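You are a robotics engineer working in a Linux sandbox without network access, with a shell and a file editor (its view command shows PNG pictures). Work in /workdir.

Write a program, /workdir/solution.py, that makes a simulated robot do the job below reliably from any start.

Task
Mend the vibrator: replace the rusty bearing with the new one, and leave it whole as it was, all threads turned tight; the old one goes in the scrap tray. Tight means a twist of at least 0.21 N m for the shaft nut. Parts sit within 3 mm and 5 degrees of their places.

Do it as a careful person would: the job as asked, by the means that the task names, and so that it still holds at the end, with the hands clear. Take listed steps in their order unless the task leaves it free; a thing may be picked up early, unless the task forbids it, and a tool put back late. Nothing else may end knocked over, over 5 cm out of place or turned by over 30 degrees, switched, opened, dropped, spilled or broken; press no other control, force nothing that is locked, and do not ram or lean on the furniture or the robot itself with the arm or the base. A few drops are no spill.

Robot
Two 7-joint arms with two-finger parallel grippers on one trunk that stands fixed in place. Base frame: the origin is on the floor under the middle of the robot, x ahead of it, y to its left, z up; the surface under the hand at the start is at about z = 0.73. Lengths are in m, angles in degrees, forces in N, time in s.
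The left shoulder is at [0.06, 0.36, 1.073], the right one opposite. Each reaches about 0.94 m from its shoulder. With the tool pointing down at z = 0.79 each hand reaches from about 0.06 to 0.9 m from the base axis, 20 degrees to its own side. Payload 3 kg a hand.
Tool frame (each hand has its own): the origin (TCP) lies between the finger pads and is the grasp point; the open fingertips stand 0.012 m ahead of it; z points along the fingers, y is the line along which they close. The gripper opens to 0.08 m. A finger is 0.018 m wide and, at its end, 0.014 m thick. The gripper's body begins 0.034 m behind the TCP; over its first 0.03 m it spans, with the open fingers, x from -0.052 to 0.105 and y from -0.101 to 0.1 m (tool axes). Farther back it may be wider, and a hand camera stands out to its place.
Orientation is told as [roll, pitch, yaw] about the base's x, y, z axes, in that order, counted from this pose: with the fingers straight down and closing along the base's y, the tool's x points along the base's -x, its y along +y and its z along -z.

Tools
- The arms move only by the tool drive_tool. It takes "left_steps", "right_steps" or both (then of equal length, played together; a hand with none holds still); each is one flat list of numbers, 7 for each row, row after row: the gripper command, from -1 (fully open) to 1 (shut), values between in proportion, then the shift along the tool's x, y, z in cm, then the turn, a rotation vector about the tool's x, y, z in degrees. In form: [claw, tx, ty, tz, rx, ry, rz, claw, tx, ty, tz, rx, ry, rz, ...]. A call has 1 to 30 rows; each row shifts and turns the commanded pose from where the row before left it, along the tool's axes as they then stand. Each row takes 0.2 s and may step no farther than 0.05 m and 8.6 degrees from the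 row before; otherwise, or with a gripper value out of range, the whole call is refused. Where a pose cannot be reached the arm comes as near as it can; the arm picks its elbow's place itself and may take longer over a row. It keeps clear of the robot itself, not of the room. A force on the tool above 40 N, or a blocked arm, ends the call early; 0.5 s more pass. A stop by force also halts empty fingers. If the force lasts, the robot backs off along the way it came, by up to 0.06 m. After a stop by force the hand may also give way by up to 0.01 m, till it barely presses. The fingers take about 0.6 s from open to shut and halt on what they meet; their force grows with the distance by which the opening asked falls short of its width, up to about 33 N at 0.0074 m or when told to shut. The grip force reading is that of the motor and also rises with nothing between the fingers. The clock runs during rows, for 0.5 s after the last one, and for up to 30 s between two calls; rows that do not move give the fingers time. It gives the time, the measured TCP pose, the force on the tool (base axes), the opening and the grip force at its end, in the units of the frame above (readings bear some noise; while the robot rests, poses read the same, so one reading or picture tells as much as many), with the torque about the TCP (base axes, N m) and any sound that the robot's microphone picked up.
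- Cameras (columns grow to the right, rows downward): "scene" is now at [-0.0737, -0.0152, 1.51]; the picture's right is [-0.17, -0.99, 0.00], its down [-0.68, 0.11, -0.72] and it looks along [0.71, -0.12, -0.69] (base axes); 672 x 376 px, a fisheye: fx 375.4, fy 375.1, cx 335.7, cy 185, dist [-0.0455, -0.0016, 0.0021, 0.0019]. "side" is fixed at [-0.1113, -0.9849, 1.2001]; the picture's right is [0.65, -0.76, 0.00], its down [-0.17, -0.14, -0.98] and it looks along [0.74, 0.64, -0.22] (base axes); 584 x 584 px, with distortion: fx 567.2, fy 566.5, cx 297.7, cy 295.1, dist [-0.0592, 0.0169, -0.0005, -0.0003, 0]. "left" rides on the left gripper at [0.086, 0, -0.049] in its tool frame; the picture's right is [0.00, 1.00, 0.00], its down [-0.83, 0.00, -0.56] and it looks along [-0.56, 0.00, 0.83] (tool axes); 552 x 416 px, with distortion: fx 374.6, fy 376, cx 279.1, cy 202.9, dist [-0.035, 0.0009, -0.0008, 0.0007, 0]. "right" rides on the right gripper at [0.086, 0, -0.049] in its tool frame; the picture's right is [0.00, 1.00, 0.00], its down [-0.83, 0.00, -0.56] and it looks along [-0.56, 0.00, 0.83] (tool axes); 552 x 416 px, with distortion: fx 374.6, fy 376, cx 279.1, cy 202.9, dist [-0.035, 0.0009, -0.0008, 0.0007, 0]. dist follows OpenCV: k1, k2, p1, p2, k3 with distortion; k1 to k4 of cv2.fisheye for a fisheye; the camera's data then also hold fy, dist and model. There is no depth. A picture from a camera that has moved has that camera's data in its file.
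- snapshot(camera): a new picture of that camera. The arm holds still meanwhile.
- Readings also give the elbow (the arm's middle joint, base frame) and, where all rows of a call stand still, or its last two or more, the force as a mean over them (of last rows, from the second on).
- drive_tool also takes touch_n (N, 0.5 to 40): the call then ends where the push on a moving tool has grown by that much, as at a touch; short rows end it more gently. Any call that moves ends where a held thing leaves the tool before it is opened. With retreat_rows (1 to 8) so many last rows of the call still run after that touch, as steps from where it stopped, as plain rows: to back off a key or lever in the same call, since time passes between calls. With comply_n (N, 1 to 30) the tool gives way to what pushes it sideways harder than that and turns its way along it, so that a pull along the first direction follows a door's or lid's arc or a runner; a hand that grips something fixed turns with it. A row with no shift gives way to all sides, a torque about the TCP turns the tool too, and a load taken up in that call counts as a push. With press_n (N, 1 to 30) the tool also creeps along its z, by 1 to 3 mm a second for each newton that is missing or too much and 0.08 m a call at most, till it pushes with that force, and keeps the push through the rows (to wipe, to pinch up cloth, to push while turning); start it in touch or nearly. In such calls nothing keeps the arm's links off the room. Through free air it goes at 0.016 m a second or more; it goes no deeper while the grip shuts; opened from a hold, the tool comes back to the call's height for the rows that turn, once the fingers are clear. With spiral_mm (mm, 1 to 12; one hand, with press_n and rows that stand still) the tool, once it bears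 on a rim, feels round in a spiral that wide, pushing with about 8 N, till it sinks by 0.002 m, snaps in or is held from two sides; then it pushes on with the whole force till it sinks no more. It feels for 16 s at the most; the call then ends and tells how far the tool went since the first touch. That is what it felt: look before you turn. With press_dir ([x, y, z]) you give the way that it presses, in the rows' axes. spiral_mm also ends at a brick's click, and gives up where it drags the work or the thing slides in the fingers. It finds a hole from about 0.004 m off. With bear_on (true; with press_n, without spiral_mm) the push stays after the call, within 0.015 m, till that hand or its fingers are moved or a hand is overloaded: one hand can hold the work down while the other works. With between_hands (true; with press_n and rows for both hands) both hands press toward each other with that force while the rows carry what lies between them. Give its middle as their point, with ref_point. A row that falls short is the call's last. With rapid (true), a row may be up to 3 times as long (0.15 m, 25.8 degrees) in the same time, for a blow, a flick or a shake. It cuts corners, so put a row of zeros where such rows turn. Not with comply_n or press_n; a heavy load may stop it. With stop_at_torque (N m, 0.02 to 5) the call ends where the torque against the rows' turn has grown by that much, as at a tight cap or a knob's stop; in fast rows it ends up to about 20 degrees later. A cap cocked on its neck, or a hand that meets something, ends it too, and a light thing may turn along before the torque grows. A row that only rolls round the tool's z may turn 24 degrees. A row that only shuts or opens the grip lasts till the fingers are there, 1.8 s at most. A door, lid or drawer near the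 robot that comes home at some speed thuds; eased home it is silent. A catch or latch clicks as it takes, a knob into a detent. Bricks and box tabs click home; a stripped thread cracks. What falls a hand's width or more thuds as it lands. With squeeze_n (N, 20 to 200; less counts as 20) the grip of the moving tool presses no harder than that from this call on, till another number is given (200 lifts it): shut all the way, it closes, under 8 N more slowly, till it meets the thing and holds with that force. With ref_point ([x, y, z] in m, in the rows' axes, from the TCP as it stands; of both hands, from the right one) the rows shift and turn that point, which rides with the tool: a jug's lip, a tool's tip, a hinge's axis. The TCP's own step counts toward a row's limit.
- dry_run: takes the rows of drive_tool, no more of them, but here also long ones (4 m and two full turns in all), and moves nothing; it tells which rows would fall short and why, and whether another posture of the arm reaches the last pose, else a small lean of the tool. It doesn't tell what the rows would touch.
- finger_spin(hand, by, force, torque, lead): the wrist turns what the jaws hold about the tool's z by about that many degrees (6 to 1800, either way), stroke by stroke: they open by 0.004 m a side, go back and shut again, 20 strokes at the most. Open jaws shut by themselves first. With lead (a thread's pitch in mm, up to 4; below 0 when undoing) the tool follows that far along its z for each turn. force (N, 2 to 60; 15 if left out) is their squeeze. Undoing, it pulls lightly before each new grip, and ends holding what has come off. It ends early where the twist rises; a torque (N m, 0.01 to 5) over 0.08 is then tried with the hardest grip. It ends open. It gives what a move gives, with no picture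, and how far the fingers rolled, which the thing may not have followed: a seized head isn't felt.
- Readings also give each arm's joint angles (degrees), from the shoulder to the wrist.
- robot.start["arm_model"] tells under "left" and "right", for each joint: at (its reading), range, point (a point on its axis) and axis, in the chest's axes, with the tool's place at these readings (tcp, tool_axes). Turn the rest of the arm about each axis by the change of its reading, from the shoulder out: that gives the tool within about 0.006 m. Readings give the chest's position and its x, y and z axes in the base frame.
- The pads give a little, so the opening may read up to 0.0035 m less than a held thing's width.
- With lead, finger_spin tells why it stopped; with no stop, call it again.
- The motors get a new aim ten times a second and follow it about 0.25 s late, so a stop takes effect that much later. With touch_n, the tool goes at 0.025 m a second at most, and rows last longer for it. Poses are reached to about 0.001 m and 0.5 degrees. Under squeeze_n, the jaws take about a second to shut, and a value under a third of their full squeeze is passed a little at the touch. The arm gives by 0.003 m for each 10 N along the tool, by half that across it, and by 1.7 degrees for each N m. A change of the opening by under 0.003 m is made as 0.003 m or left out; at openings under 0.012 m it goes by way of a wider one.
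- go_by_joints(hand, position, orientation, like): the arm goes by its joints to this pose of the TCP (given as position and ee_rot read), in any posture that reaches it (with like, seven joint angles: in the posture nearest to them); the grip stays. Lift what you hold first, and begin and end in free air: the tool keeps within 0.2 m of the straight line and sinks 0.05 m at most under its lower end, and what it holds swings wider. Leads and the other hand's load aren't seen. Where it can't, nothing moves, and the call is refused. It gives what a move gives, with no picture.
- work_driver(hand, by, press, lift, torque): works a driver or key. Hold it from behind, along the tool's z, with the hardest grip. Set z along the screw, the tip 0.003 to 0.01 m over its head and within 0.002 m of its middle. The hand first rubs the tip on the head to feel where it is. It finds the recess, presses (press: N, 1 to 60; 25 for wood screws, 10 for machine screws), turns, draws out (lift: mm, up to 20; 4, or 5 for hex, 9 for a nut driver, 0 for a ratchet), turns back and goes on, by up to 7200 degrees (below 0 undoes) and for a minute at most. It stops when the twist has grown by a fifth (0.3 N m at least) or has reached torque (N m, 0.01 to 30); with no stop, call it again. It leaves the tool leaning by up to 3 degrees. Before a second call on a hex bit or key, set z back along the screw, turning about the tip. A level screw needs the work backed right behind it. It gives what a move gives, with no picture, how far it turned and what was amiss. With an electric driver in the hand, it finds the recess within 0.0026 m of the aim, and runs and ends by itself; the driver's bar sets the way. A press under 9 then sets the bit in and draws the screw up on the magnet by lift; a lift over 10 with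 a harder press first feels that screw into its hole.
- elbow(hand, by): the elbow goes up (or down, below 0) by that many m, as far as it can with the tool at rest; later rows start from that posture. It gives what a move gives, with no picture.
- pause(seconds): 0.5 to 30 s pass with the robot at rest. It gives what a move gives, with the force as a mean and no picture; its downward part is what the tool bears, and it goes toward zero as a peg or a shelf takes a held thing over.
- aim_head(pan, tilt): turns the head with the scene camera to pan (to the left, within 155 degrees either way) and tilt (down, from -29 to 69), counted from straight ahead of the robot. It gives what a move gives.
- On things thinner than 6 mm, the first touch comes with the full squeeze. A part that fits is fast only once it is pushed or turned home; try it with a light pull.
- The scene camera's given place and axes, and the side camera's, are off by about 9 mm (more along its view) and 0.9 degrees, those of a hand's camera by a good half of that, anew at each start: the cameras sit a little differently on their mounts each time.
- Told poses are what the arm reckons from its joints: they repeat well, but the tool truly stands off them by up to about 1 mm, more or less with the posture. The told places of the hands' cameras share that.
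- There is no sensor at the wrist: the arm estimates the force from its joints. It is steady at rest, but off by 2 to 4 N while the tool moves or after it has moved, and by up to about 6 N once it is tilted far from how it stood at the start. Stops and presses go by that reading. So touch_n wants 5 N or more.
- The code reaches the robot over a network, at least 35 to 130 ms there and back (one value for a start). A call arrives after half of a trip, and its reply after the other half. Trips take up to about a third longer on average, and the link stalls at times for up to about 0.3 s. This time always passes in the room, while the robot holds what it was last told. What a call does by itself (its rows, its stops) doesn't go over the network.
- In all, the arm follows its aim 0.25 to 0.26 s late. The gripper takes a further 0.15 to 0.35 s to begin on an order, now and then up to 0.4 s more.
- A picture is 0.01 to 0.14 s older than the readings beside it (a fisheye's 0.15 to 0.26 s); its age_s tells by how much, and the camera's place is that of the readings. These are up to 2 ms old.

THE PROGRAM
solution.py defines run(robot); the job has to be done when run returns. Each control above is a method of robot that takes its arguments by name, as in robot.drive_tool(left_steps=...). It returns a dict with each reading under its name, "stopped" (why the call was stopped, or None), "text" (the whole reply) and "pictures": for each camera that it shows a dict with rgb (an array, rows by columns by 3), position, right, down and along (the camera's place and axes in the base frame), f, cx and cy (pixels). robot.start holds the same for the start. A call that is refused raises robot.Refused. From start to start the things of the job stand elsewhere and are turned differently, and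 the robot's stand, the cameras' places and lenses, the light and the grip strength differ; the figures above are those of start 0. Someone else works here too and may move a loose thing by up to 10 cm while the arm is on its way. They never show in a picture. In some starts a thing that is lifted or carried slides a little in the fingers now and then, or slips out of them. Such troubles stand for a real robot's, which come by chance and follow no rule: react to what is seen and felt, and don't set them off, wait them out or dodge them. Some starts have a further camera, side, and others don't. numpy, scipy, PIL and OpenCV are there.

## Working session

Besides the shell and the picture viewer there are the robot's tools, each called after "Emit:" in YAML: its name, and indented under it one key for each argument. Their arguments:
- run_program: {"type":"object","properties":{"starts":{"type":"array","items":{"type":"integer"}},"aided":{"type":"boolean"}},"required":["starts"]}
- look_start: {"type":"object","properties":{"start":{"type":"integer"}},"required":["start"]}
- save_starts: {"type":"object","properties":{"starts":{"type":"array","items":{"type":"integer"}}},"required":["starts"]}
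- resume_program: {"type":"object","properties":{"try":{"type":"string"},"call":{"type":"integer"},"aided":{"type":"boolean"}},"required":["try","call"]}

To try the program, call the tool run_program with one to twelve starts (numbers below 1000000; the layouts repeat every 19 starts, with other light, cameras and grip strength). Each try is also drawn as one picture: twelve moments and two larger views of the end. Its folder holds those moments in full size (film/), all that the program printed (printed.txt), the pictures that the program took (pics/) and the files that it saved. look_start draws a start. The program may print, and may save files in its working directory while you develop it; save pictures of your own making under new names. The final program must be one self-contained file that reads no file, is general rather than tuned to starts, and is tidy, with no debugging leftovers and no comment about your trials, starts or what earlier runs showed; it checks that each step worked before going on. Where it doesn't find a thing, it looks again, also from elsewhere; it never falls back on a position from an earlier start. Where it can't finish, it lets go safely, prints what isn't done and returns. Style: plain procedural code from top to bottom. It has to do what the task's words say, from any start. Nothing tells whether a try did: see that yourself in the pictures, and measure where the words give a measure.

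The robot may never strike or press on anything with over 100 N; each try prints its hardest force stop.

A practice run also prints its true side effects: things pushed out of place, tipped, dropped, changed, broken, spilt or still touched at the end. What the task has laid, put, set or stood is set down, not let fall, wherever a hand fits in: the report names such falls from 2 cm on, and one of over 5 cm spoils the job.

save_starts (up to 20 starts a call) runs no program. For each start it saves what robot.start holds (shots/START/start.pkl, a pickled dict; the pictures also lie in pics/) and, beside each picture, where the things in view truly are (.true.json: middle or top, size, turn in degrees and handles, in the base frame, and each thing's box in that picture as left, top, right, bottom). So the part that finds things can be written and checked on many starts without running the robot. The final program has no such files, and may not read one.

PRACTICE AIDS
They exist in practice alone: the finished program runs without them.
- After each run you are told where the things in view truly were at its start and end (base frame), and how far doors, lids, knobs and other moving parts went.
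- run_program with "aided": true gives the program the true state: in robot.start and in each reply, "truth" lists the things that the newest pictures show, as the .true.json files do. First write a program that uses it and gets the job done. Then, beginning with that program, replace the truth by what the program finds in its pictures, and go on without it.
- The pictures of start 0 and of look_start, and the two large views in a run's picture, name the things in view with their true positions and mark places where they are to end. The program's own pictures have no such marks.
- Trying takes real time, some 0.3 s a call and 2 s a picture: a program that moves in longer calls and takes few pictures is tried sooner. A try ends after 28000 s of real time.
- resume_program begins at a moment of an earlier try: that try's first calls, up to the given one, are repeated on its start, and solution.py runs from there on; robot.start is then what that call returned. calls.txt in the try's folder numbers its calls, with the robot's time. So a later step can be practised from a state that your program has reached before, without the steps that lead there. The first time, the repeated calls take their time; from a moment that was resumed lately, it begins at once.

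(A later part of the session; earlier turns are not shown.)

```bash
cd /workdir/src; wc -l *.py; cat mk.sh; cat a_vision.py
```

```text
  362 a_vision.py
  235 b_motion.py
  580 c_job.py
   59 z_debug.py
 1236 total
cd /workdir/src
if [ "$1" = final ]; then cat a_vision.py b_motion.py c_job.py > ../solution.py; else cat a_vision.py b_motion.py c_job.py z_debug.py > ../solution.py; fi
python -m pyflakes ../solution.py 2>/dev/null; python -c "import ast;ast.parse(open('/workdir/solution.py').read())"; wc -l ../solution.py
"""Replace the rusty bearing of the vibrator motor and put the motor together again.

Lengths are in m and angles in degrees, in the base frame. A part's pose is (p, R): p lies on the
axis of its bore, in its underside. A tool orientation is (yaw, pitch), with the yaw counted on
through whole turns so that the wrist is never wound past its stops.
"""
import re

import cv2
import numpy as np
from scipy.optimize import least_squares
from scipy.spatial.transform import Rotation

S = {}
TABLE = 0.73
UP = np.array([0.0, 0.0, 1.0])


# ---------------------------------------------------------------- geometry and part models

def turn(vector):
    return Rotation.from_rotvec(vector, degrees=True).as_matrix()


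def level(yaw):
    return turn([0, 0, yaw])


def tool_axes(yaw, pitch):
    return level(yaw) @ turn([0, pitch, 0]) @ np.diag([-1.0, 1.0, -1.0])


def yaw_of(R):
    return np.degrees(np.arctan2(R[1, 0] - R[0, 1], R[0, 0] + R[1, 1]))


def tilt_of(R):
    return np.degrees(np.arccos(np.clip(R[2, 2], -1, 1)))


def wrap(angle, period=360):
    return (angle + period / 2) % period - period / 2


def circle(radius, x=0.0, corners=64, start=0.0):
    a = np.radians(start) + np.arange(corners) * 2 * np.pi / corners
    return np.c_[x + radius * np.cos(a), radius * np.sin(a)]


def box(length, width):
    return np.array([[1, 1], [-1, 1], [-1, -1], [1, -1]]) * [length / 2, width / 2]


def hull(*outlines):
    return cv2.convexHull(np.vstack(outlines).astype(np.float32))[:, 0].astype(float)


def along_outline(outline, z, spacing):
    """Evenly spaced points of a closed outline at height z, and their tangents."""
    closed = np.vstack([outline, outline[:1]])
    side = np.diff(closed, axis=0)
    ends = np.r_[0, np.cumsum(np.linalg.norm(side, axis=1))]
    count = max(12, int(ends[-1] / spacing))
    s = (np.arange(count) + 0.5) * ends[-1] / count
    i = np.searchsorted(ends, s) - 1
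    tangent = side[i] / np.diff(ends)[i, None]
    points = closed[i] + tangent * (s - ends[i])[:, None]
    return np.c_[points, np.full(count, z)], np.c_[tangent, np.zeros(count)]


def model(layers, period, hue=None):
    """A part made of layers (outline, from z, to z); a layer that goes down is a hole.

    period is the turn after which the part looks the same (0: round), hue its range of hues.
    """
    radius = max(np.linalg.norm(outline, axis=1).max() for outline, _, _ in layers)
    cell = radius / 100
    heights = np.zeros((205, 205), np.float32)
    edges = []
    for outline, z0, z1 in layers:
        cv2.fillPoly(heights, [np.round((outline / cell + 102) * 16).astype(np.int32)], z1, shift=4)
        edges += [along_outline(outline, z, radius / 20) + (z == max(z0, z1),) for z in {z0, z1}]
    rows, columns = np.nonzero(heights[::8, ::8])
    face = np.c_[(columns * 8 - 102) * cell, (rows * 8 - 102) * cell, heights[rows * 8, columns * 8]]
    return dict(radius=radius, height=float(heights.max()), heights=heights, period=period, hue=hue,
                face=face[::len(face) // 40], points=np.vstack([e[0] for e in edges]),
                tangents=np.vstack([e[1] for e in edges]),
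                upper=np.concatenate([np.full(len(e[0]), e[2]) for e in edges]))


HALF_MOON = hull(circle(0.038)[circle(0.038)[:, 0] > -1e-6], circle(0.015))
WEIGHT = model([(HALF_MOON, 0, 0.012), (box(0.0122, 0.0122), 0.012, 0)], 360, (-20, 12))
BEARING = [(hull(circle(0.021), circle(0.009, 0.031), circle(0.009, -0.031)), 0, 0.008),
           (circle(0.0039, 0.031), 0.008, 0), (circle(0.0039, -0.031), 0.008, 0),
           (circle(0.020), 0.008, 0.020), (circle(0.0165), 0.020, 0.020),
           (circle(0.0118), 0.020, 0.020), (circle(0.0085), 0.020, 0)]
PARTS = {
    'cover': model([(circle(0.0502), 0, 0.0915), (circle(0.0128), 0.0915, 0.113)], 0, (32, 68)),
    'nut': model([(circle(0.009), 0, 0.0054), (circle(0.015, corners=12), 0.0054, 0.0164),
                  (circle(0.00425), 0.0164, 0)], 30, (28, 68)),
    'upper weight': WEIGHT,
    'lower weight': WEIGHT,
    'spacer': model([(circle(0.014), 0, 0.012), (circle(0.0085), 0.012, 0)], 0),
    'old bearing': model(BEARING, 180, (8, 36)),
    'new bearing': model(BEARING, 180, (195, 245)),
    'tray': model([(box(0.16, 0.12), 0, 0.03), (box(0.148, 0.108), 0.03, 0.004)], 180, (-20, 12)),
    'shaft': model([(circle(0.008), 0, 0.056), (circle(0.004), 0.056, 0.074)], 0),
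}


# ---------------------------------------------------------------- cameras

def slab(*sections):
    return np.array([[x, y, z] for half, y0, y1, z in sections for x in (-half, half) for y in (y0, y1)])


FINGER = [slab((0.009, 0.0015, 0.0150, 0.0105), (0.009, 0.0015, 0.016, -0.010)),
          slab((0.0105, 0.008, 0.016, -0.005), (0.0115, 0.012, 0.038, -0.034))]


def told_pose(reading, hand):
    roll, pitch, yaw = reading[hand + '_ee_rot']
    axes = level(yaw) @ turn([0, pitch, 0]) @ turn([roll, 0, 0]) @ tool_axes(0, 0)
    return np.array(reading[hand + '_position'], float), axes


def compose(a, b):
    return a[0] + a[1] @ b[0], a[1] @ b[1]


def inverse(pose):
    return -pose[1].T @ pose[0], pose[1].T


def make_view(picture, camera, reading):
    """A picture with its camera's place; that of a hand's camera follows from the tool and the mount."""
    view = dict(picture, camera=camera, image=picture['rgb'].astype(np.float32))
    view['free'] = np.ones(view['image'].shape[:2], np.float32)
    u, _, v = np.linalg.svd(np.array([view['right'], view['down'], view['along']]).T)
    view['eye'], view['axes'] = np.array(view['position'], float), u @ v
    if camera != 'scene':
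        position, axes = view['tool'] = told_pose(reading, camera)
        mount = S['mount'].setdefault(camera, compose(inverse(view['tool']), (view['eye'], view['axes'])))
        view['eye'], view['axes'] = compose(view['tool'], mount)
        for side in (-1, 1):
            for piece in FINGER:
                corners = (piece + [0, reading[camera + '_opening'] / 2, 0]) * [1, side, 1]
                outline = hull(project(view, position + corners @ axes.T))
                cv2.fillConvexPoly(view['free'], np.round(outline).astype(np.int32), 0)
    return view


def project(view, points):
    x, y, z = np.moveaxis((points - view['eye']) @ view['axes'], -1, 0)
    a, b = x / np.maximum(z, 1e-4), y / np.maximum(z, 1e-4)
    r2 = a * a + b * b + 1e-12
    if view['model'] == 'fisheye':
        angle = np.arctan(np.sqrt(r2))
        gain = angle * np.polyval([*view['dist'][::-1], 1], angle ** 2) / np.sqrt(r2)
        a, b = a * gain, b * gain
    else:
        k1, k2, p1, p2, k3 = view['dist']
        r2 = np.minimum(r2, 2)
        gain = np.polyval([k3, k2, k1, 1], r2)
        a, b = (a * gain + 2 * p1 * a * b + p2 * (r2 + 2 * a * a),
                b * gain + 2 * p2 * a * b + p1 * (r2 + 2 * b * b))
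    return np.stack([view['f'] * a + view['cx'], view['fy'] * b + view['cy']], -1)


def sample(image, pixels):
    return cv2.remap(image, np.clip(pixels, -9, 9999).astype(np.float32), None, cv2.INTER_LINEAR)


def from_above(view, corner, cell, shape, z):
    """The picture laid onto the plane at height z (rows along x), and where it shows that plane."""
    x, y = np.meshgrid(corner[0] + np.arange(shape[0]) * cell, corner[1] + np.arange(shape[1]) * cell,
                       indexing='ij')
    pixels = project(view, np.stack([x, y, np.full(x.shape, z)], -1))
    return sample(view['image'], pixels), sample(view['free'], pixels) > 0.999


def has_hue(image, camera, hues):
    """Where an image shows a clear colour in this range, with the grey table taken as white."""
    hsv = cv2.cvtColor(image / S['white'][camera], cv2.COLOR_RGB2HSV)
    return ((hsv[..., 0] - hues[0]) % 360 < hues[1] - hues[0]) & (hsv[..., 1] > 0.24) & (hsv[..., 2] > 0.12)


def hidden(points, eye, name, pose):
    """Which points the part at this pose hides from the eye."""
    part = PARTS[name]
    start, goal = (points - pose[0]) @ pose[1], (eye - pose[0]) @ pose[1]
    way = (goal - start) / np.linalg.norm(goal - start, axis=1, keepdims=True)
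    steps = np.geomspace(0.05 * part['radius'], 2 * (part['radius'] + part['height']), 50)
    ray = start[:, None] + way[:, None] * steps[:, None]
    top = sample(part['heights'], ray[..., :2] * 100 / part['radius'] + 102)
    return ((ray[..., 2] < top - 0.0003) & (ray[..., 2] > 0)).any(1)


def table_matches(views, centre):
    """Pairs of rays, each in its camera's axes, that two views cast onto the same spot of the table."""
    cell, size, half, slack = 0.0008, 420, 22, 36
    corner = centre[:2] - cell * size / 2
    maps = []
    for view in views:
        image, seen = from_above(view, corner, cell, (size, size), TABLE)
        grey = np.log(image.mean(2) + 5)
        grain = (cv2.GaussianBlur(grey, (0, 0), 1.2) - cv2.GaussianBlur(grey, (0, 0), 6))
        seen = cv2.erode(seen.astype(np.uint8), np.ones((15, 15)))
        maps.append((np.clip(grain, -0.12, 0.12) * seen, cv2.erode(seen, np.ones((2 * half, 2 * half)))))
    pairs = []
    grid = range(half + slack, size - half - slack, 30)
    for i, j in zip(*np.triu_indices(len(views), 1)):
        for r, c in ((r, c) for r in grid for c in grid if maps[i][1][r, c] and maps[j][1][r, c]):
            wide = half + slack
            alike = cv2.matchTemplate(maps[j][0][r - wide:r + wide + 1, c - wide:c + wide + 1],
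                                      maps[i][0][r - half:r + half + 1, c - half:c + half + 1],
                                      cv2.TM_CCOEFF_NORMED)
            a, b = np.unravel_index(alike.argmax(), alike.shape)
            if alike[a, b] < 0.65 or min(a, b) == 0 or max(a, b) == 2 * slack:
                continue
            shift = [k - slack + (v[2] - v[0]) / (4 * v[1] - 2 * v[0] - 2 * v[2] + 1e-9)
                     for k, v in ((a, alike[a - 1:a + 2, b]), (b, alike[a, b - 1:b + 2]))]
            spots = [np.r_[corner + (np.array([r, c]) + s) * cell, TABLE] for s in (0, shift)]
            pairs.append([np.r_[k, (spot - views[k]['eye']) @ views[k]['axes']] for k, spot in zip((i, j), spots)])
    return np.array(pairs).reshape(-1, 2, 4)


def fit_mount(hand, views, centre):
    """Set the camera's mount so that the table's grain agrees in all views; returns the misfit."""
    told = S['mount'][hand]
    places = np.array([view['tool'][0] for view in views])
    axes = np.array([view['tool'][1] for view in views])
    x = np.zeros(7)
    for _ in range(2):
        pairs = table_matches(views, centre)
        if len(pairs) < 60:
            return np.inf
        index = pairs[..., 0].astype(int)

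        def mount(x):
            return compose(told, (x[:3] / 1000, turn(x[3:6])))

        def misfit(x):
            offset, turned = mount(x)
            eye = (places + axes @ offset)[index]
            ray = np.einsum('npab,npb->npa', (axes @ turned)[index], pairs[..., 1:])
            spot = eye + ray * (TABLE + x[6] / 1000 - eye[..., 2:]) / ray[..., 2:]
            return np.r_[(spot[:, 0] - spot[:, 1])[:, :2].ravel() * 1000, x / [5, 5, 8, 0.5, 0.5, 0.5, 0.3]]

        solved = least_squares(misfit, x, loss='cauchy', f_scale=0.6)
        x = solved.x
        for view in views:
            view['eye'], view['axes'] = compose(view['tool'], mount(x))
    S['mount'][hand] = mount(x)
    return float(np.median(np.abs(solved.fun))) / 1000


# ---------------------------------------------------------------- finding parts in a picture

def guesses(view, name, centre, reach):
    """The likeliest level poses of a part within reach of centre, by its colour and upper edges."""
    part, eye = PARTS[name], view['eye']
    plane = centre[2] + part['height'] * 0.7
    cell = max(part['radius'] / 40, min(eye[2] - plane, 0.9) / 300, 0.0008)
    half = reach + 1.5 * part['radius'] + 0.02
    corner, size = centre[:2] - half, int(2 * half / cell)
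    image, seen = from_above(view, corner, cell, (size, size), plane)
    image = cv2.GaussianBlur(image, (0, 0), 0.7)
    slope = np.gradient(image, axis=0) + 1j * np.gradient(image, axis=1)
    edge = (slope ** 2).sum(2) / ((np.abs(slope) ** 2).sum(2) + 80)
    edge *= cv2.erode(seen.astype(np.uint8), np.ones((7, 7)))
    edge = cv2.GaussianBlur(edge.real, (0, 0), 1) + 1j * cv2.GaussianBlur(edge.imag, (0, 0), 1)
    paint = has_hue(image, view['camera'], part['hue']) & seen if part['hue'] else seen

    def look_up(grid, places, points):
        gain = (eye[2] - plane) / (eye[2] - centre[2] - points[:, 2])
        index = [np.clip((((places[:, k, None] + points[:, k] - eye[k]) * gain + eye[k] - corner[k]) / cell
                          + 0.5).astype(int), 0, size - 1) for k in (0, 1)]
        return grid[index[0], index[1]]

    steps = np.arange(-reach, reach + cell, 1.5 * cell)
    places = np.stack(np.meshgrid(steps, steps), -1).reshape(-1, 2)
    places = centre[:2] + places[np.linalg.norm(places, axis=1) <= reach + cell]
    around = np.vstack([part['face'][::4] @ level(yaw).T for yaw in range(0, 360, 90)])
    places = places[look_up(paint, places, around).mean(1) > 0.15]
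    upper = np.nonzero(part['upper'])[0][::3]
    best, best_yaw = np.full(len(places), -1.0), np.zeros(len(places))
    for yaw in np.arange(0, part['period'] or 1, 6):
        R = level(yaw)
        tangent = part['tangents'][upper] @ R.T @ [1, 1j, 0]
        score = -(look_up(edge, places, part['points'][upper] @ R.T) @ np.conj(tangent ** 2)).real / len(upper)
        score += 0.3 * look_up(paint, places, part['face'] @ R.T).mean(1)
        best_yaw[score > best] = yaw
        best = np.maximum(best, score)
    found = []
    while len(found) < 4 and len(best) and best.max() > 0:
        i = best.argmax()
        found.append(((np.r_[places[i], centre[2]], level(best_yaw[i])), best[i]))
        best[np.linalg.norm(places - places[i], axis=1) < 0.3 * part['radius']] = 0
    return found


def fit(view, name, pose, leeway, others=(), blur=3.0):
    """Pull a part's edges onto those of the picture.

    leeway tells how far the pose may be off: shifts (mm) and turns along the base's axes.
    Returns the pose and how well the edges agree, from 0 to 1.
    """
    part, (p, R) = PARTS[name], pose
    unit = np.array(leeway, float) * np.repeat([0.001, np.pi / 180], 3)
    moved, middle = np.zeros(6), UP * part['height'] * 0.7
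    offsets = np.arange(-16, 16.1, 0.5)
    for width in (blur, blur / 2, 1.0, 0.8):
        points = p + part['points'] @ R.T
        shown = ~hidden(points, view['eye'], name, (p, R))
        for other in others:
            shown &= ~hidden(points, view['eye'], *other)
        pixels = project(view, points)
        tangent = project(view, points + 1e-4 * part['tangents'] @ R.T) - pixels
        tangent /= np.linalg.norm(tangent, axis=1, keepdims=True) + 1e-12
        normal = tangent[:, ::-1] * [1, -1]
        shown &= sample(view['free'], pixels[:, None] + normal[:, None] * [[-3], [0], [3]]).min(1) > 0.999
        if shown.sum() < 25:
            return (p, R), 0.0
        points, pixels, tangent, normal = points[shown], pixels[shown], tangent[shown], normal[shown]
        line = pixels[:, None] + normal[:, None] * offsets[:, None]

        def strength(way, other_way):
            step = sum(sample(view['image'], line + (k * other_way + way)[:, None])
                       - sample(view['image'], line + (k * other_way - way)[:, None]) for k in (-1, 0, 1))
            return np.linalg.norm(step, axis=2) / 3

        edge = np.maximum(strength(normal, tangent) - strength(tangent, normal), 0)
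        edge *= sample(cv2.erode(view['free'], np.ones((5, 5))), line) > 0.999
        peak = np.zeros_like(edge)
        inner, before, after = edge[:, 1:-1], edge[:, :-2], edge[:, 2:]
        peak[:, 1:-1] = ((inner > before) & (inner >= after)) * inner ** 2 / (inner ** 2 + 15 ** 2)
        where = np.tile(offsets, (len(edge), 1))
        where[:, 1:-1] += 0.25 * np.clip((after - before) / np.maximum(2 * inner - before - after, 1e-6), -1, 1)
        pivot = p + R @ middle
        motions = [np.eye(3)[k] for k in range(3)] + [np.cross(np.eye(3)[k], points - pivot) for k in range(3)]
        slopes = np.stack([((project(view, points + 1e-5 * m) - pixels) * normal).sum(1) / 1e-5
                           for m in motions], 1) * unit
        step = np.zeros(6)
        for _ in range(8):
            pull = peak * np.exp(-0.5 * ((where - (slopes @ step)[:, None]) / width) ** 2)
            trust = pull.sum(1) / (pull.sum(1) + 0.2)
            target = (pull * where).sum(1) / (pull.sum(1) + 1e-9)
            weighted = slopes.T * trust / (4 * width ** 2)
            step = np.linalg.solve(weighted @ slopes + np.eye(6), weighted @ target - moved)
        moved += step
        R = turn(np.degrees(step[3:] * unit[3:])) @ R
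        p = pivot + step[:3] * unit[:3] - R @ middle
    agreement = (peak * np.exp(-0.5 * ((where - (slopes @ step)[:, None]) / 1.2) ** 2)).max(1)
    return (p, R), float(agreement.sum() / max(len(agreement), 0.3 * len(part['points'])))


def find(view, name, centre, reach, others=()):
    """The poses at which the picture shows this part standing level near centre, the best first."""
    leeway = [3, 3, 0, 0, 0, 4 if PARTS[name]['period'] else 0]
    fits = [fit(view, name, guess, leeway, others) for guess, _ in guesses(view, name, np.array(centre), reach)]
    return sorted(fits, key=lambda f: -f[1])
```

```bash
cd /workdir/src; cat b_motion.py; cat z_debug.py
```

```text
# ---------------------------------------------------------------- moving the arms

SIDE = {'right': 1, 'left': -1}
CARRY = TABLE + 0.22


def call(control, **arguments):
    try:
        reply = getattr(S['robot'], control)(**arguments)
    except S['robot'].Refused as refusal:
        raise RuntimeError(f'the robot refused {control}: {refusal}')
    S['now'].update(reply)
    return reply


def look(camera):
    return make_view(call('snapshot', camera=camera)['pictures'][camera], camera, S['now'])


def tool(hand):
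    return told_pose(S['now'], hand)


def shoulder(hand):
    return np.array(S['now']['chest position']) + [0.06, -0.36 * SIDE[hand], 0]


def bearing(hand, point):
    x, y = point[:2] - shoulder(hand)[:2]
    return np.degrees(np.arctan2(y, x))


def mid_yaw(hand, point):
    """The tool's yaw at this point with the wrist midway between its stops."""
    return bearing(hand, point) + 45 * SIDE[hand]


def wrist_yaw(hand, pose):
    middle = mid_yaw(hand, pose[0])
    return middle + wrap(np.degrees(np.arctan2(-pose[1][0, 1], pose[1][1, 1])) - middle)


def lean(pose):
    return 180 - tilt_of(pose[1])


def raised(pose, by):
    return pose[0] + UP * by, pose[1]


def at_height(pose, z):
    return raised(pose, z - pose[0][2])


def rows_between(hand, start, goal, step, swing=8.0):
    """Rows from one pose to another; where the tool's lean changes, the way bows toward the shoulder."""
    yaw0, yaw1 = wrist_yaw(hand, start), wrist_yaw(hand, goal)
    rest = level(-yaw0) @ start[1]
    tip = Rotation.from_matrix(rest.T @ level(-yaw1) @ goal[1]).as_rotvec(degrees=True)
    inward = (shoulder(hand) - (start[0] + goal[0]) / 2) * [1, 1, 0]
    bow = np.clip(min(0.005 * (np.linalg.norm(tip) - 12), np.linalg.norm(inward) - 0.5), 0, None)
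    count = int(max((np.linalg.norm(goal[0] - start[0]) + 3 * bow) / step,
                    np.hypot(yaw1 - yaw0, np.linalg.norm(tip)) / swing)) + 1
    poses = [(start[0] + (goal[0] - start[0]) * t + inward / np.linalg.norm(inward) * bow * np.sin(np.pi * t),
              level(yaw0 + (yaw1 - yaw0) * t) @ rest @ turn(tip * t)) for t in np.linspace(0, 1, count + 1)]
    steps = [compose(inverse(a), b) for a, b in zip(poses, poses[1:])]
    return [[S['claw'][hand], *shift * 100, *Rotation.from_matrix(R).as_rotvec(degrees=True)]
            for shift, R in steps]


def still(hand, count=1):
    return [[S['claw'][hand], 0, 0, 0, 0, 0, 0]] * count


def flat(rows):
    return [float(number) for row in rows for number in row]


def drive(hand, rows, **options):
    """Play rows and keep track of the commanded pose. Returns whether an asked-for stop ended them."""
    for first in range(0, len(rows), 30):
        some = rows[first:first + 30]
        reply = call('drive_tool', **{hand + '_steps': flat(some)}, **options)
        stopped = reply['stopped'] or ''
        last = re.search(r'row (\d+)', stopped)
        for row in some[:int(last[1]) - 1 if last else None]:
            S['aim'][hand] = compose(S['aim'][hand], (np.array(row[1:4]) / 100, turn(row[4:])))
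        S['heard'] += re.findall(r'heard: (.*)', reply['text'])
        if "row's line" in stopped:
            S['aim'][hand] = tool(hand)[0], S['aim'][hand][1]
        elif stopped or 'out of reach' in reply['text'] or 'press_n' in options:
            S['aim'][hand] = tool(hand)
        if 'asked' in stopped:
            return True
        if stopped:
            raise RuntimeError(stopped)
    return False


def move(hand, goal, step=0.04, **options):
    touched = drive(hand, rows_between(hand, S['aim'][hand], goal, step) + still(hand), **options)
    if not touched and not options and np.linalg.norm(tool(hand)[0] - goal[0]) > 0.01:
        raise RuntimeError(f'the {hand} arm fell short')
    return touched


def settle(hand, goal):
    """Go to a pose, and take up what friction in the joints leaves of the way."""
    move(hand, goal)
    for _ in range(2):
        p, R = tool(hand)
        askew = np.degrees(Rotation.from_matrix(R.T @ goal[1]).magnitude()) > 0.8
        if np.linalg.norm((goal[0] - p)[:2]) < 0.0005 and abs(goal[0][2] - p[2]) < 0.001 and not askew:
            break
        S['aim'][hand] = goal[0] + 0.7 * (p - goal[0]), R if askew else goal[1]
        move(hand, goal)


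def feel(hand, z, force=8, step=0.003):
    """Go straight up or down to height z; returns whether something stopped the tool on the way."""
    return move(hand, at_height(S['aim'][hand], z), step, touch_n=force)


def rise(hand, z):
    if S['aim'][hand][0][2] < z - 0.002:
        move(hand, at_height(S['aim'][hand], z))


def travel(hand, goal, height=CARRY):
    """Up, across and down to the goal."""
    if 'cover' in S['stack'] or 'cover' in S['held']:
        height = max(height, CARRY + (0.07 if 'cover' in S['held'] else 0.02))
    rise(hand, height)
    move(hand, at_height(goal, max(height, goal[0][2])))
    if goal[0][2] < height:
        move(hand, goal)


def claw_for(opening):
    return float(np.clip(1 - opening / 0.04, -1, 1))


def jaws(hand, opening):
    S['claw'][hand] = claw_for(opening)
    drive(hand, still(hand, 2))


def park(hand):
    point = shoulder(hand) + [0.36, -0.2 * SIDE[hand], 0.04]
    if np.linalg.norm(S['aim'][hand][0] - point) > 0.02:
        travel(hand, (point, tool_axes(bearing(hand, point), 0)))


# ---------------------------------------------------------------- room for the hands

MAP_CORNER, MAP_CELL, MAP_SHAPE = np.array([0.1, -0.9]), 0.005, (240, 360)


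def cells(points):
    index = np.round((points[..., :2] - MAP_CORNER) / MAP_CELL).astype(np.int32)
    return np.clip(index, 0, np.array(MAP_SHAPE, np.int32) - 1)


def grown(grid, by):
    size = 2 * round(by / MAP_CELL) + 1
    return cv2.dilate(grid, cv2.getStructuringElement(cv2.MORPH_ELLIPSE, (size, size)))


def terrain(without, margin):
    """A map of the heights of all that stands on the table but one part, grown sideways by margin."""
    top = S['leaflet'].copy()

    def add(outline, z, filled=True):
        layer = np.zeros_like(top)
        corners = [np.ascontiguousarray(cells(outline)[:, ::-1])]
        cv2.fillPoly(layer, corners, z) if filled else cv2.polylines(layer, corners, True, z)
        np.maximum(top, layer, out=top)

    for radius, height in ((0.113, 0.015), (0.078, 0.087), (0.01, STUD_TOP - TABLE)):
        add(S['axis'][:2] + circle(radius), TABLE + height)
    for name, (p, R) in S['at'].items():
        if name != without:
            points = p + PARTS[name]['points'] @ R.T
            add(hull(points[:, :2]), points[:, 2].max(), filled=name != 'tray')
    return grown(top, margin)


def block(xs, ys, zs):
    spans = [np.linspace(a, b, int(abs(b - a) / 0.012) + 2) for a, b in (xs, ys, zs)]
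    return np.stack(np.meshgrid(*spans), -1).reshape(-1, 3)


HAND = np.vstack([block((-0.022, 0.022), (-0.102, 0.102), (-0.034, -0.045)),
                  block((-0.032, 0.032), (-0.102, 0.102), (-0.06, -0.1)),
                  block((-0.052, -0.03), (-0.03, 0.03), (-0.045, -0.075)),
                  block((0.03, 0.106), (-0.025, 0.025), (-0.034, -0.075)),
                  block((-0.05, 0.05), (-0.05, 0.05), (-0.11, -0.16))])


def wrist_centre(hand, pose):
    behind = pose[0] - 0.207 * pose[1][:, 2]
    inward = shoulder(hand) - behind
    inward -= pose[1][:, 2] * (inward @ pose[1][:, 2])
    return behind + 0.088 * inward / np.linalg.norm(inward)


def in_reach(hand, pose, spare=0.012):
    """Whether the arm gets to this pose with so much length to spare and the wrist off its stops."""
    stretch = np.linalg.norm(wrist_centre(hand, pose) - shoulder(hand))
    twist = abs(wrist_yaw(hand, pose) - mid_yaw(hand, pose[0]))
    toward = pose[1][:2, 2] @ level(bearing(hand, pose[0]))[:2, 0]
    return 0.3 < stretch < 0.719 - spare and twist < 145 and toward > -0.25


def has_room(hand, pose, opening, room, load=np.zeros((0, 3))):
    """Whether hand, forearm and load (points in the tool's frame) stay above the map room."""
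    finger = np.vstack([block((-0.009, 0.009), (0, 0.014), (0.012, -0.01)),
                        block((-0.011, 0.011), (0.012, 0.036), (-0.028, -0.034))]) + [0, opening / 2, 0]
    wrist = wrist_centre(hand, pose)
    arm = block((-0.2, 0.05), (-0.05, 0.05), (-0.075, -0.07)) @ level(bearing(hand, wrist)).T + wrist
    points = np.vstack([np.vstack([HAND, finger, finger * [1, -1, 1], load]) @ pose[1].T + pose[0], arm])
    return bool((points[:, 2] > room[tuple(cells(points).T)] + 0.004).all())


def free_spots(name, wish):
    """Bare places on the table with space around them for a hand, the nearest to wish first."""
    spots = np.argwhere(S['bare'][::4, ::4]) * 4 * MAP_CELL + MAP_CORNER
    others = [(S['axis'], 0.21)] + [(pose[0], 0.2 if {name, other} & {'cover', 'tray'} else 0.125)
                                    for other, pose in S['at'].items() if other != name]
    for point, gap in others:
        spots = spots[np.linalg.norm(spots - point[:2], axis=1) > gap]
    spots = spots[np.argsort(np.linalg.norm(spots - wish[:2], axis=1))]
    return np.c_[spots, np.full(len(spots), TABLE)]


# ---- development only
import pickle, traceback, time as _time
np.set_printoptions(precision=4, suppress=True, linewidth=200)
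_LOG = []; _N = [0]; _T = {}
_call, _see, _check_hold, _fit_mount, _run, _find = call, see, check_hold, fit_mount, run, find
def _fmt(pose): return f"{(pose[0] * 1000).round(1).tolist()} yaw {yaw_of(pose[1]):.1f} tilt {tilt_of(pose[1]):.1f}"
def _dump():
    pickle.dump(_LOG, open('log.pkl', 'wb'))
def call(control, **arguments):
    import sys
    r = _call(control, **arguments); _N[0] += 1
    fr = sys._getframe(1); names = []
    while fr and len(names) < 4:
        n = fr.f_code.co_name
        if n not in ('drive', 'inner', 'call'): names.append(n)
        fr = fr.f_back
    head = f"#{_N[0]} [{S['now']['time_s']:.0f}] {'<'.join(names)}"
    if control == 'drive_tool':
        h = 'left' if 'left_steps' in arguments else 'right'
        opt = {k: v for k, v in arguments.items() if 'steps' not in k}
        ex = [l for l in r['text'].split('\n') if not l.startswith(('time_s', 'left_', 'right_', 'chest', 'head pan', 'stop')) and 'joints allow' not in l]
        st = (r['stopped'] or '').replace('the commanded pose', '')[:150]
        if 'changed by as much' in st: st = 'TOUCH ' + st[11:17]
        print(head, h[0], f"n={len(arguments[h + '_steps']) // 7}", opt or '', 'p', r[h + '_position'], 'e', r[h + '_ee_rot'], 'F', r[h + '_wrist_force'], 'Mz', r[h + '_moment'][2], 'o', r[h + '_opening'], 'g', r[h + '_gripper_force'], st, *ex)
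    elif control == 'snapshot':
        c = arguments['camera']; print(head, 'PIC', c)
        _LOG.append(dict(n=_N[0], camera=c, now={k: v for k, v in S['now'].items() if k not in ('pictures', 'arm_model')}, picture={k: v for k, v in r['pictures'][c].items() if k != 'rgb'}, mount=dict(S['mount']), white=dict(S['white']), at=dict(S['at']), held=dict(S['held']), stack=list(S['stack']), axis=S.get('axis'), who=names, finds=[]))
        for t in r.get('truth') or []:
            if t['name'] == 'leaflet': continue
            cc = t.get('centre', t.get('top')); key = (t['name'], tuple(cc), t['yaw'], t.get('tilt'))
            if key not in _T: _T[key] = 1; print('        T', t['name'], cc, t['yaw'], t.get('tilt'))
    else: print(head, control, arguments if control != 'dry_run' else '', r['text'][-300:] if control in ('dry_run', 'finger_spin') else '')
    return r
def find(view, name, centre, reach, others=()):
    out = _find(view, name, centre, reach, others)
    print('      find', name, ' | '.join(f'{_fmt(p)} q {q:.2f}' for p, q in out[:1]), [round(q, 2) for _, q in out[1:]])
    if _LOG: _LOG[-1]['finds'].append((name, np.array(centre), reach, out))
    return out
def check_hold(hand, name):
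    before = S['held'][name][1]; out = _check_hold(hand, name); d = compose(inverse(before), out)
    print('      held', name, _fmt(compose(tool(hand), out)), 'change', _fmt(d)); return out
def fit_mount(hand, views, centre):
    told = S['mount'][hand]; out = _fit_mount(hand, views, centre); d = compose(inverse(told), S['mount'][hand])
    print('      mount', hand, f'{out * 1000:.2f}', (d[0] * 1000).round(1), Rotation.from_matrix(d[1]).as_rotvec(degrees=True).round(2)); return out
def _trace(name):
    f = globals()[name]
    def inner(*a, **k):
        print('==', name, [x for x in a if isinstance(x, (str, int, float, np.floating))])
        return f(*a, **k)
    globals()[name] = inner
for _n in ('take_off', 'put_on', 'scrap', 'restage', 'locate', 'pick_up', 'set_down'): _trace(_n)
def run(robot):
    try: _run(robot)
    except Exception: traceback.print_exc(); print(traceback.format_exc()[-1500:])
    finally:
        _dump(); pickle.dump({k: v for k, v in S.items() if k not in ('robot', 'now')}, open('state.pkl', 'wb'))
        print('END', S['now']['time_s'], 'calls', _N[0], 'pics', len(_LOG), 'cpu', round(_time.process_time()))
```

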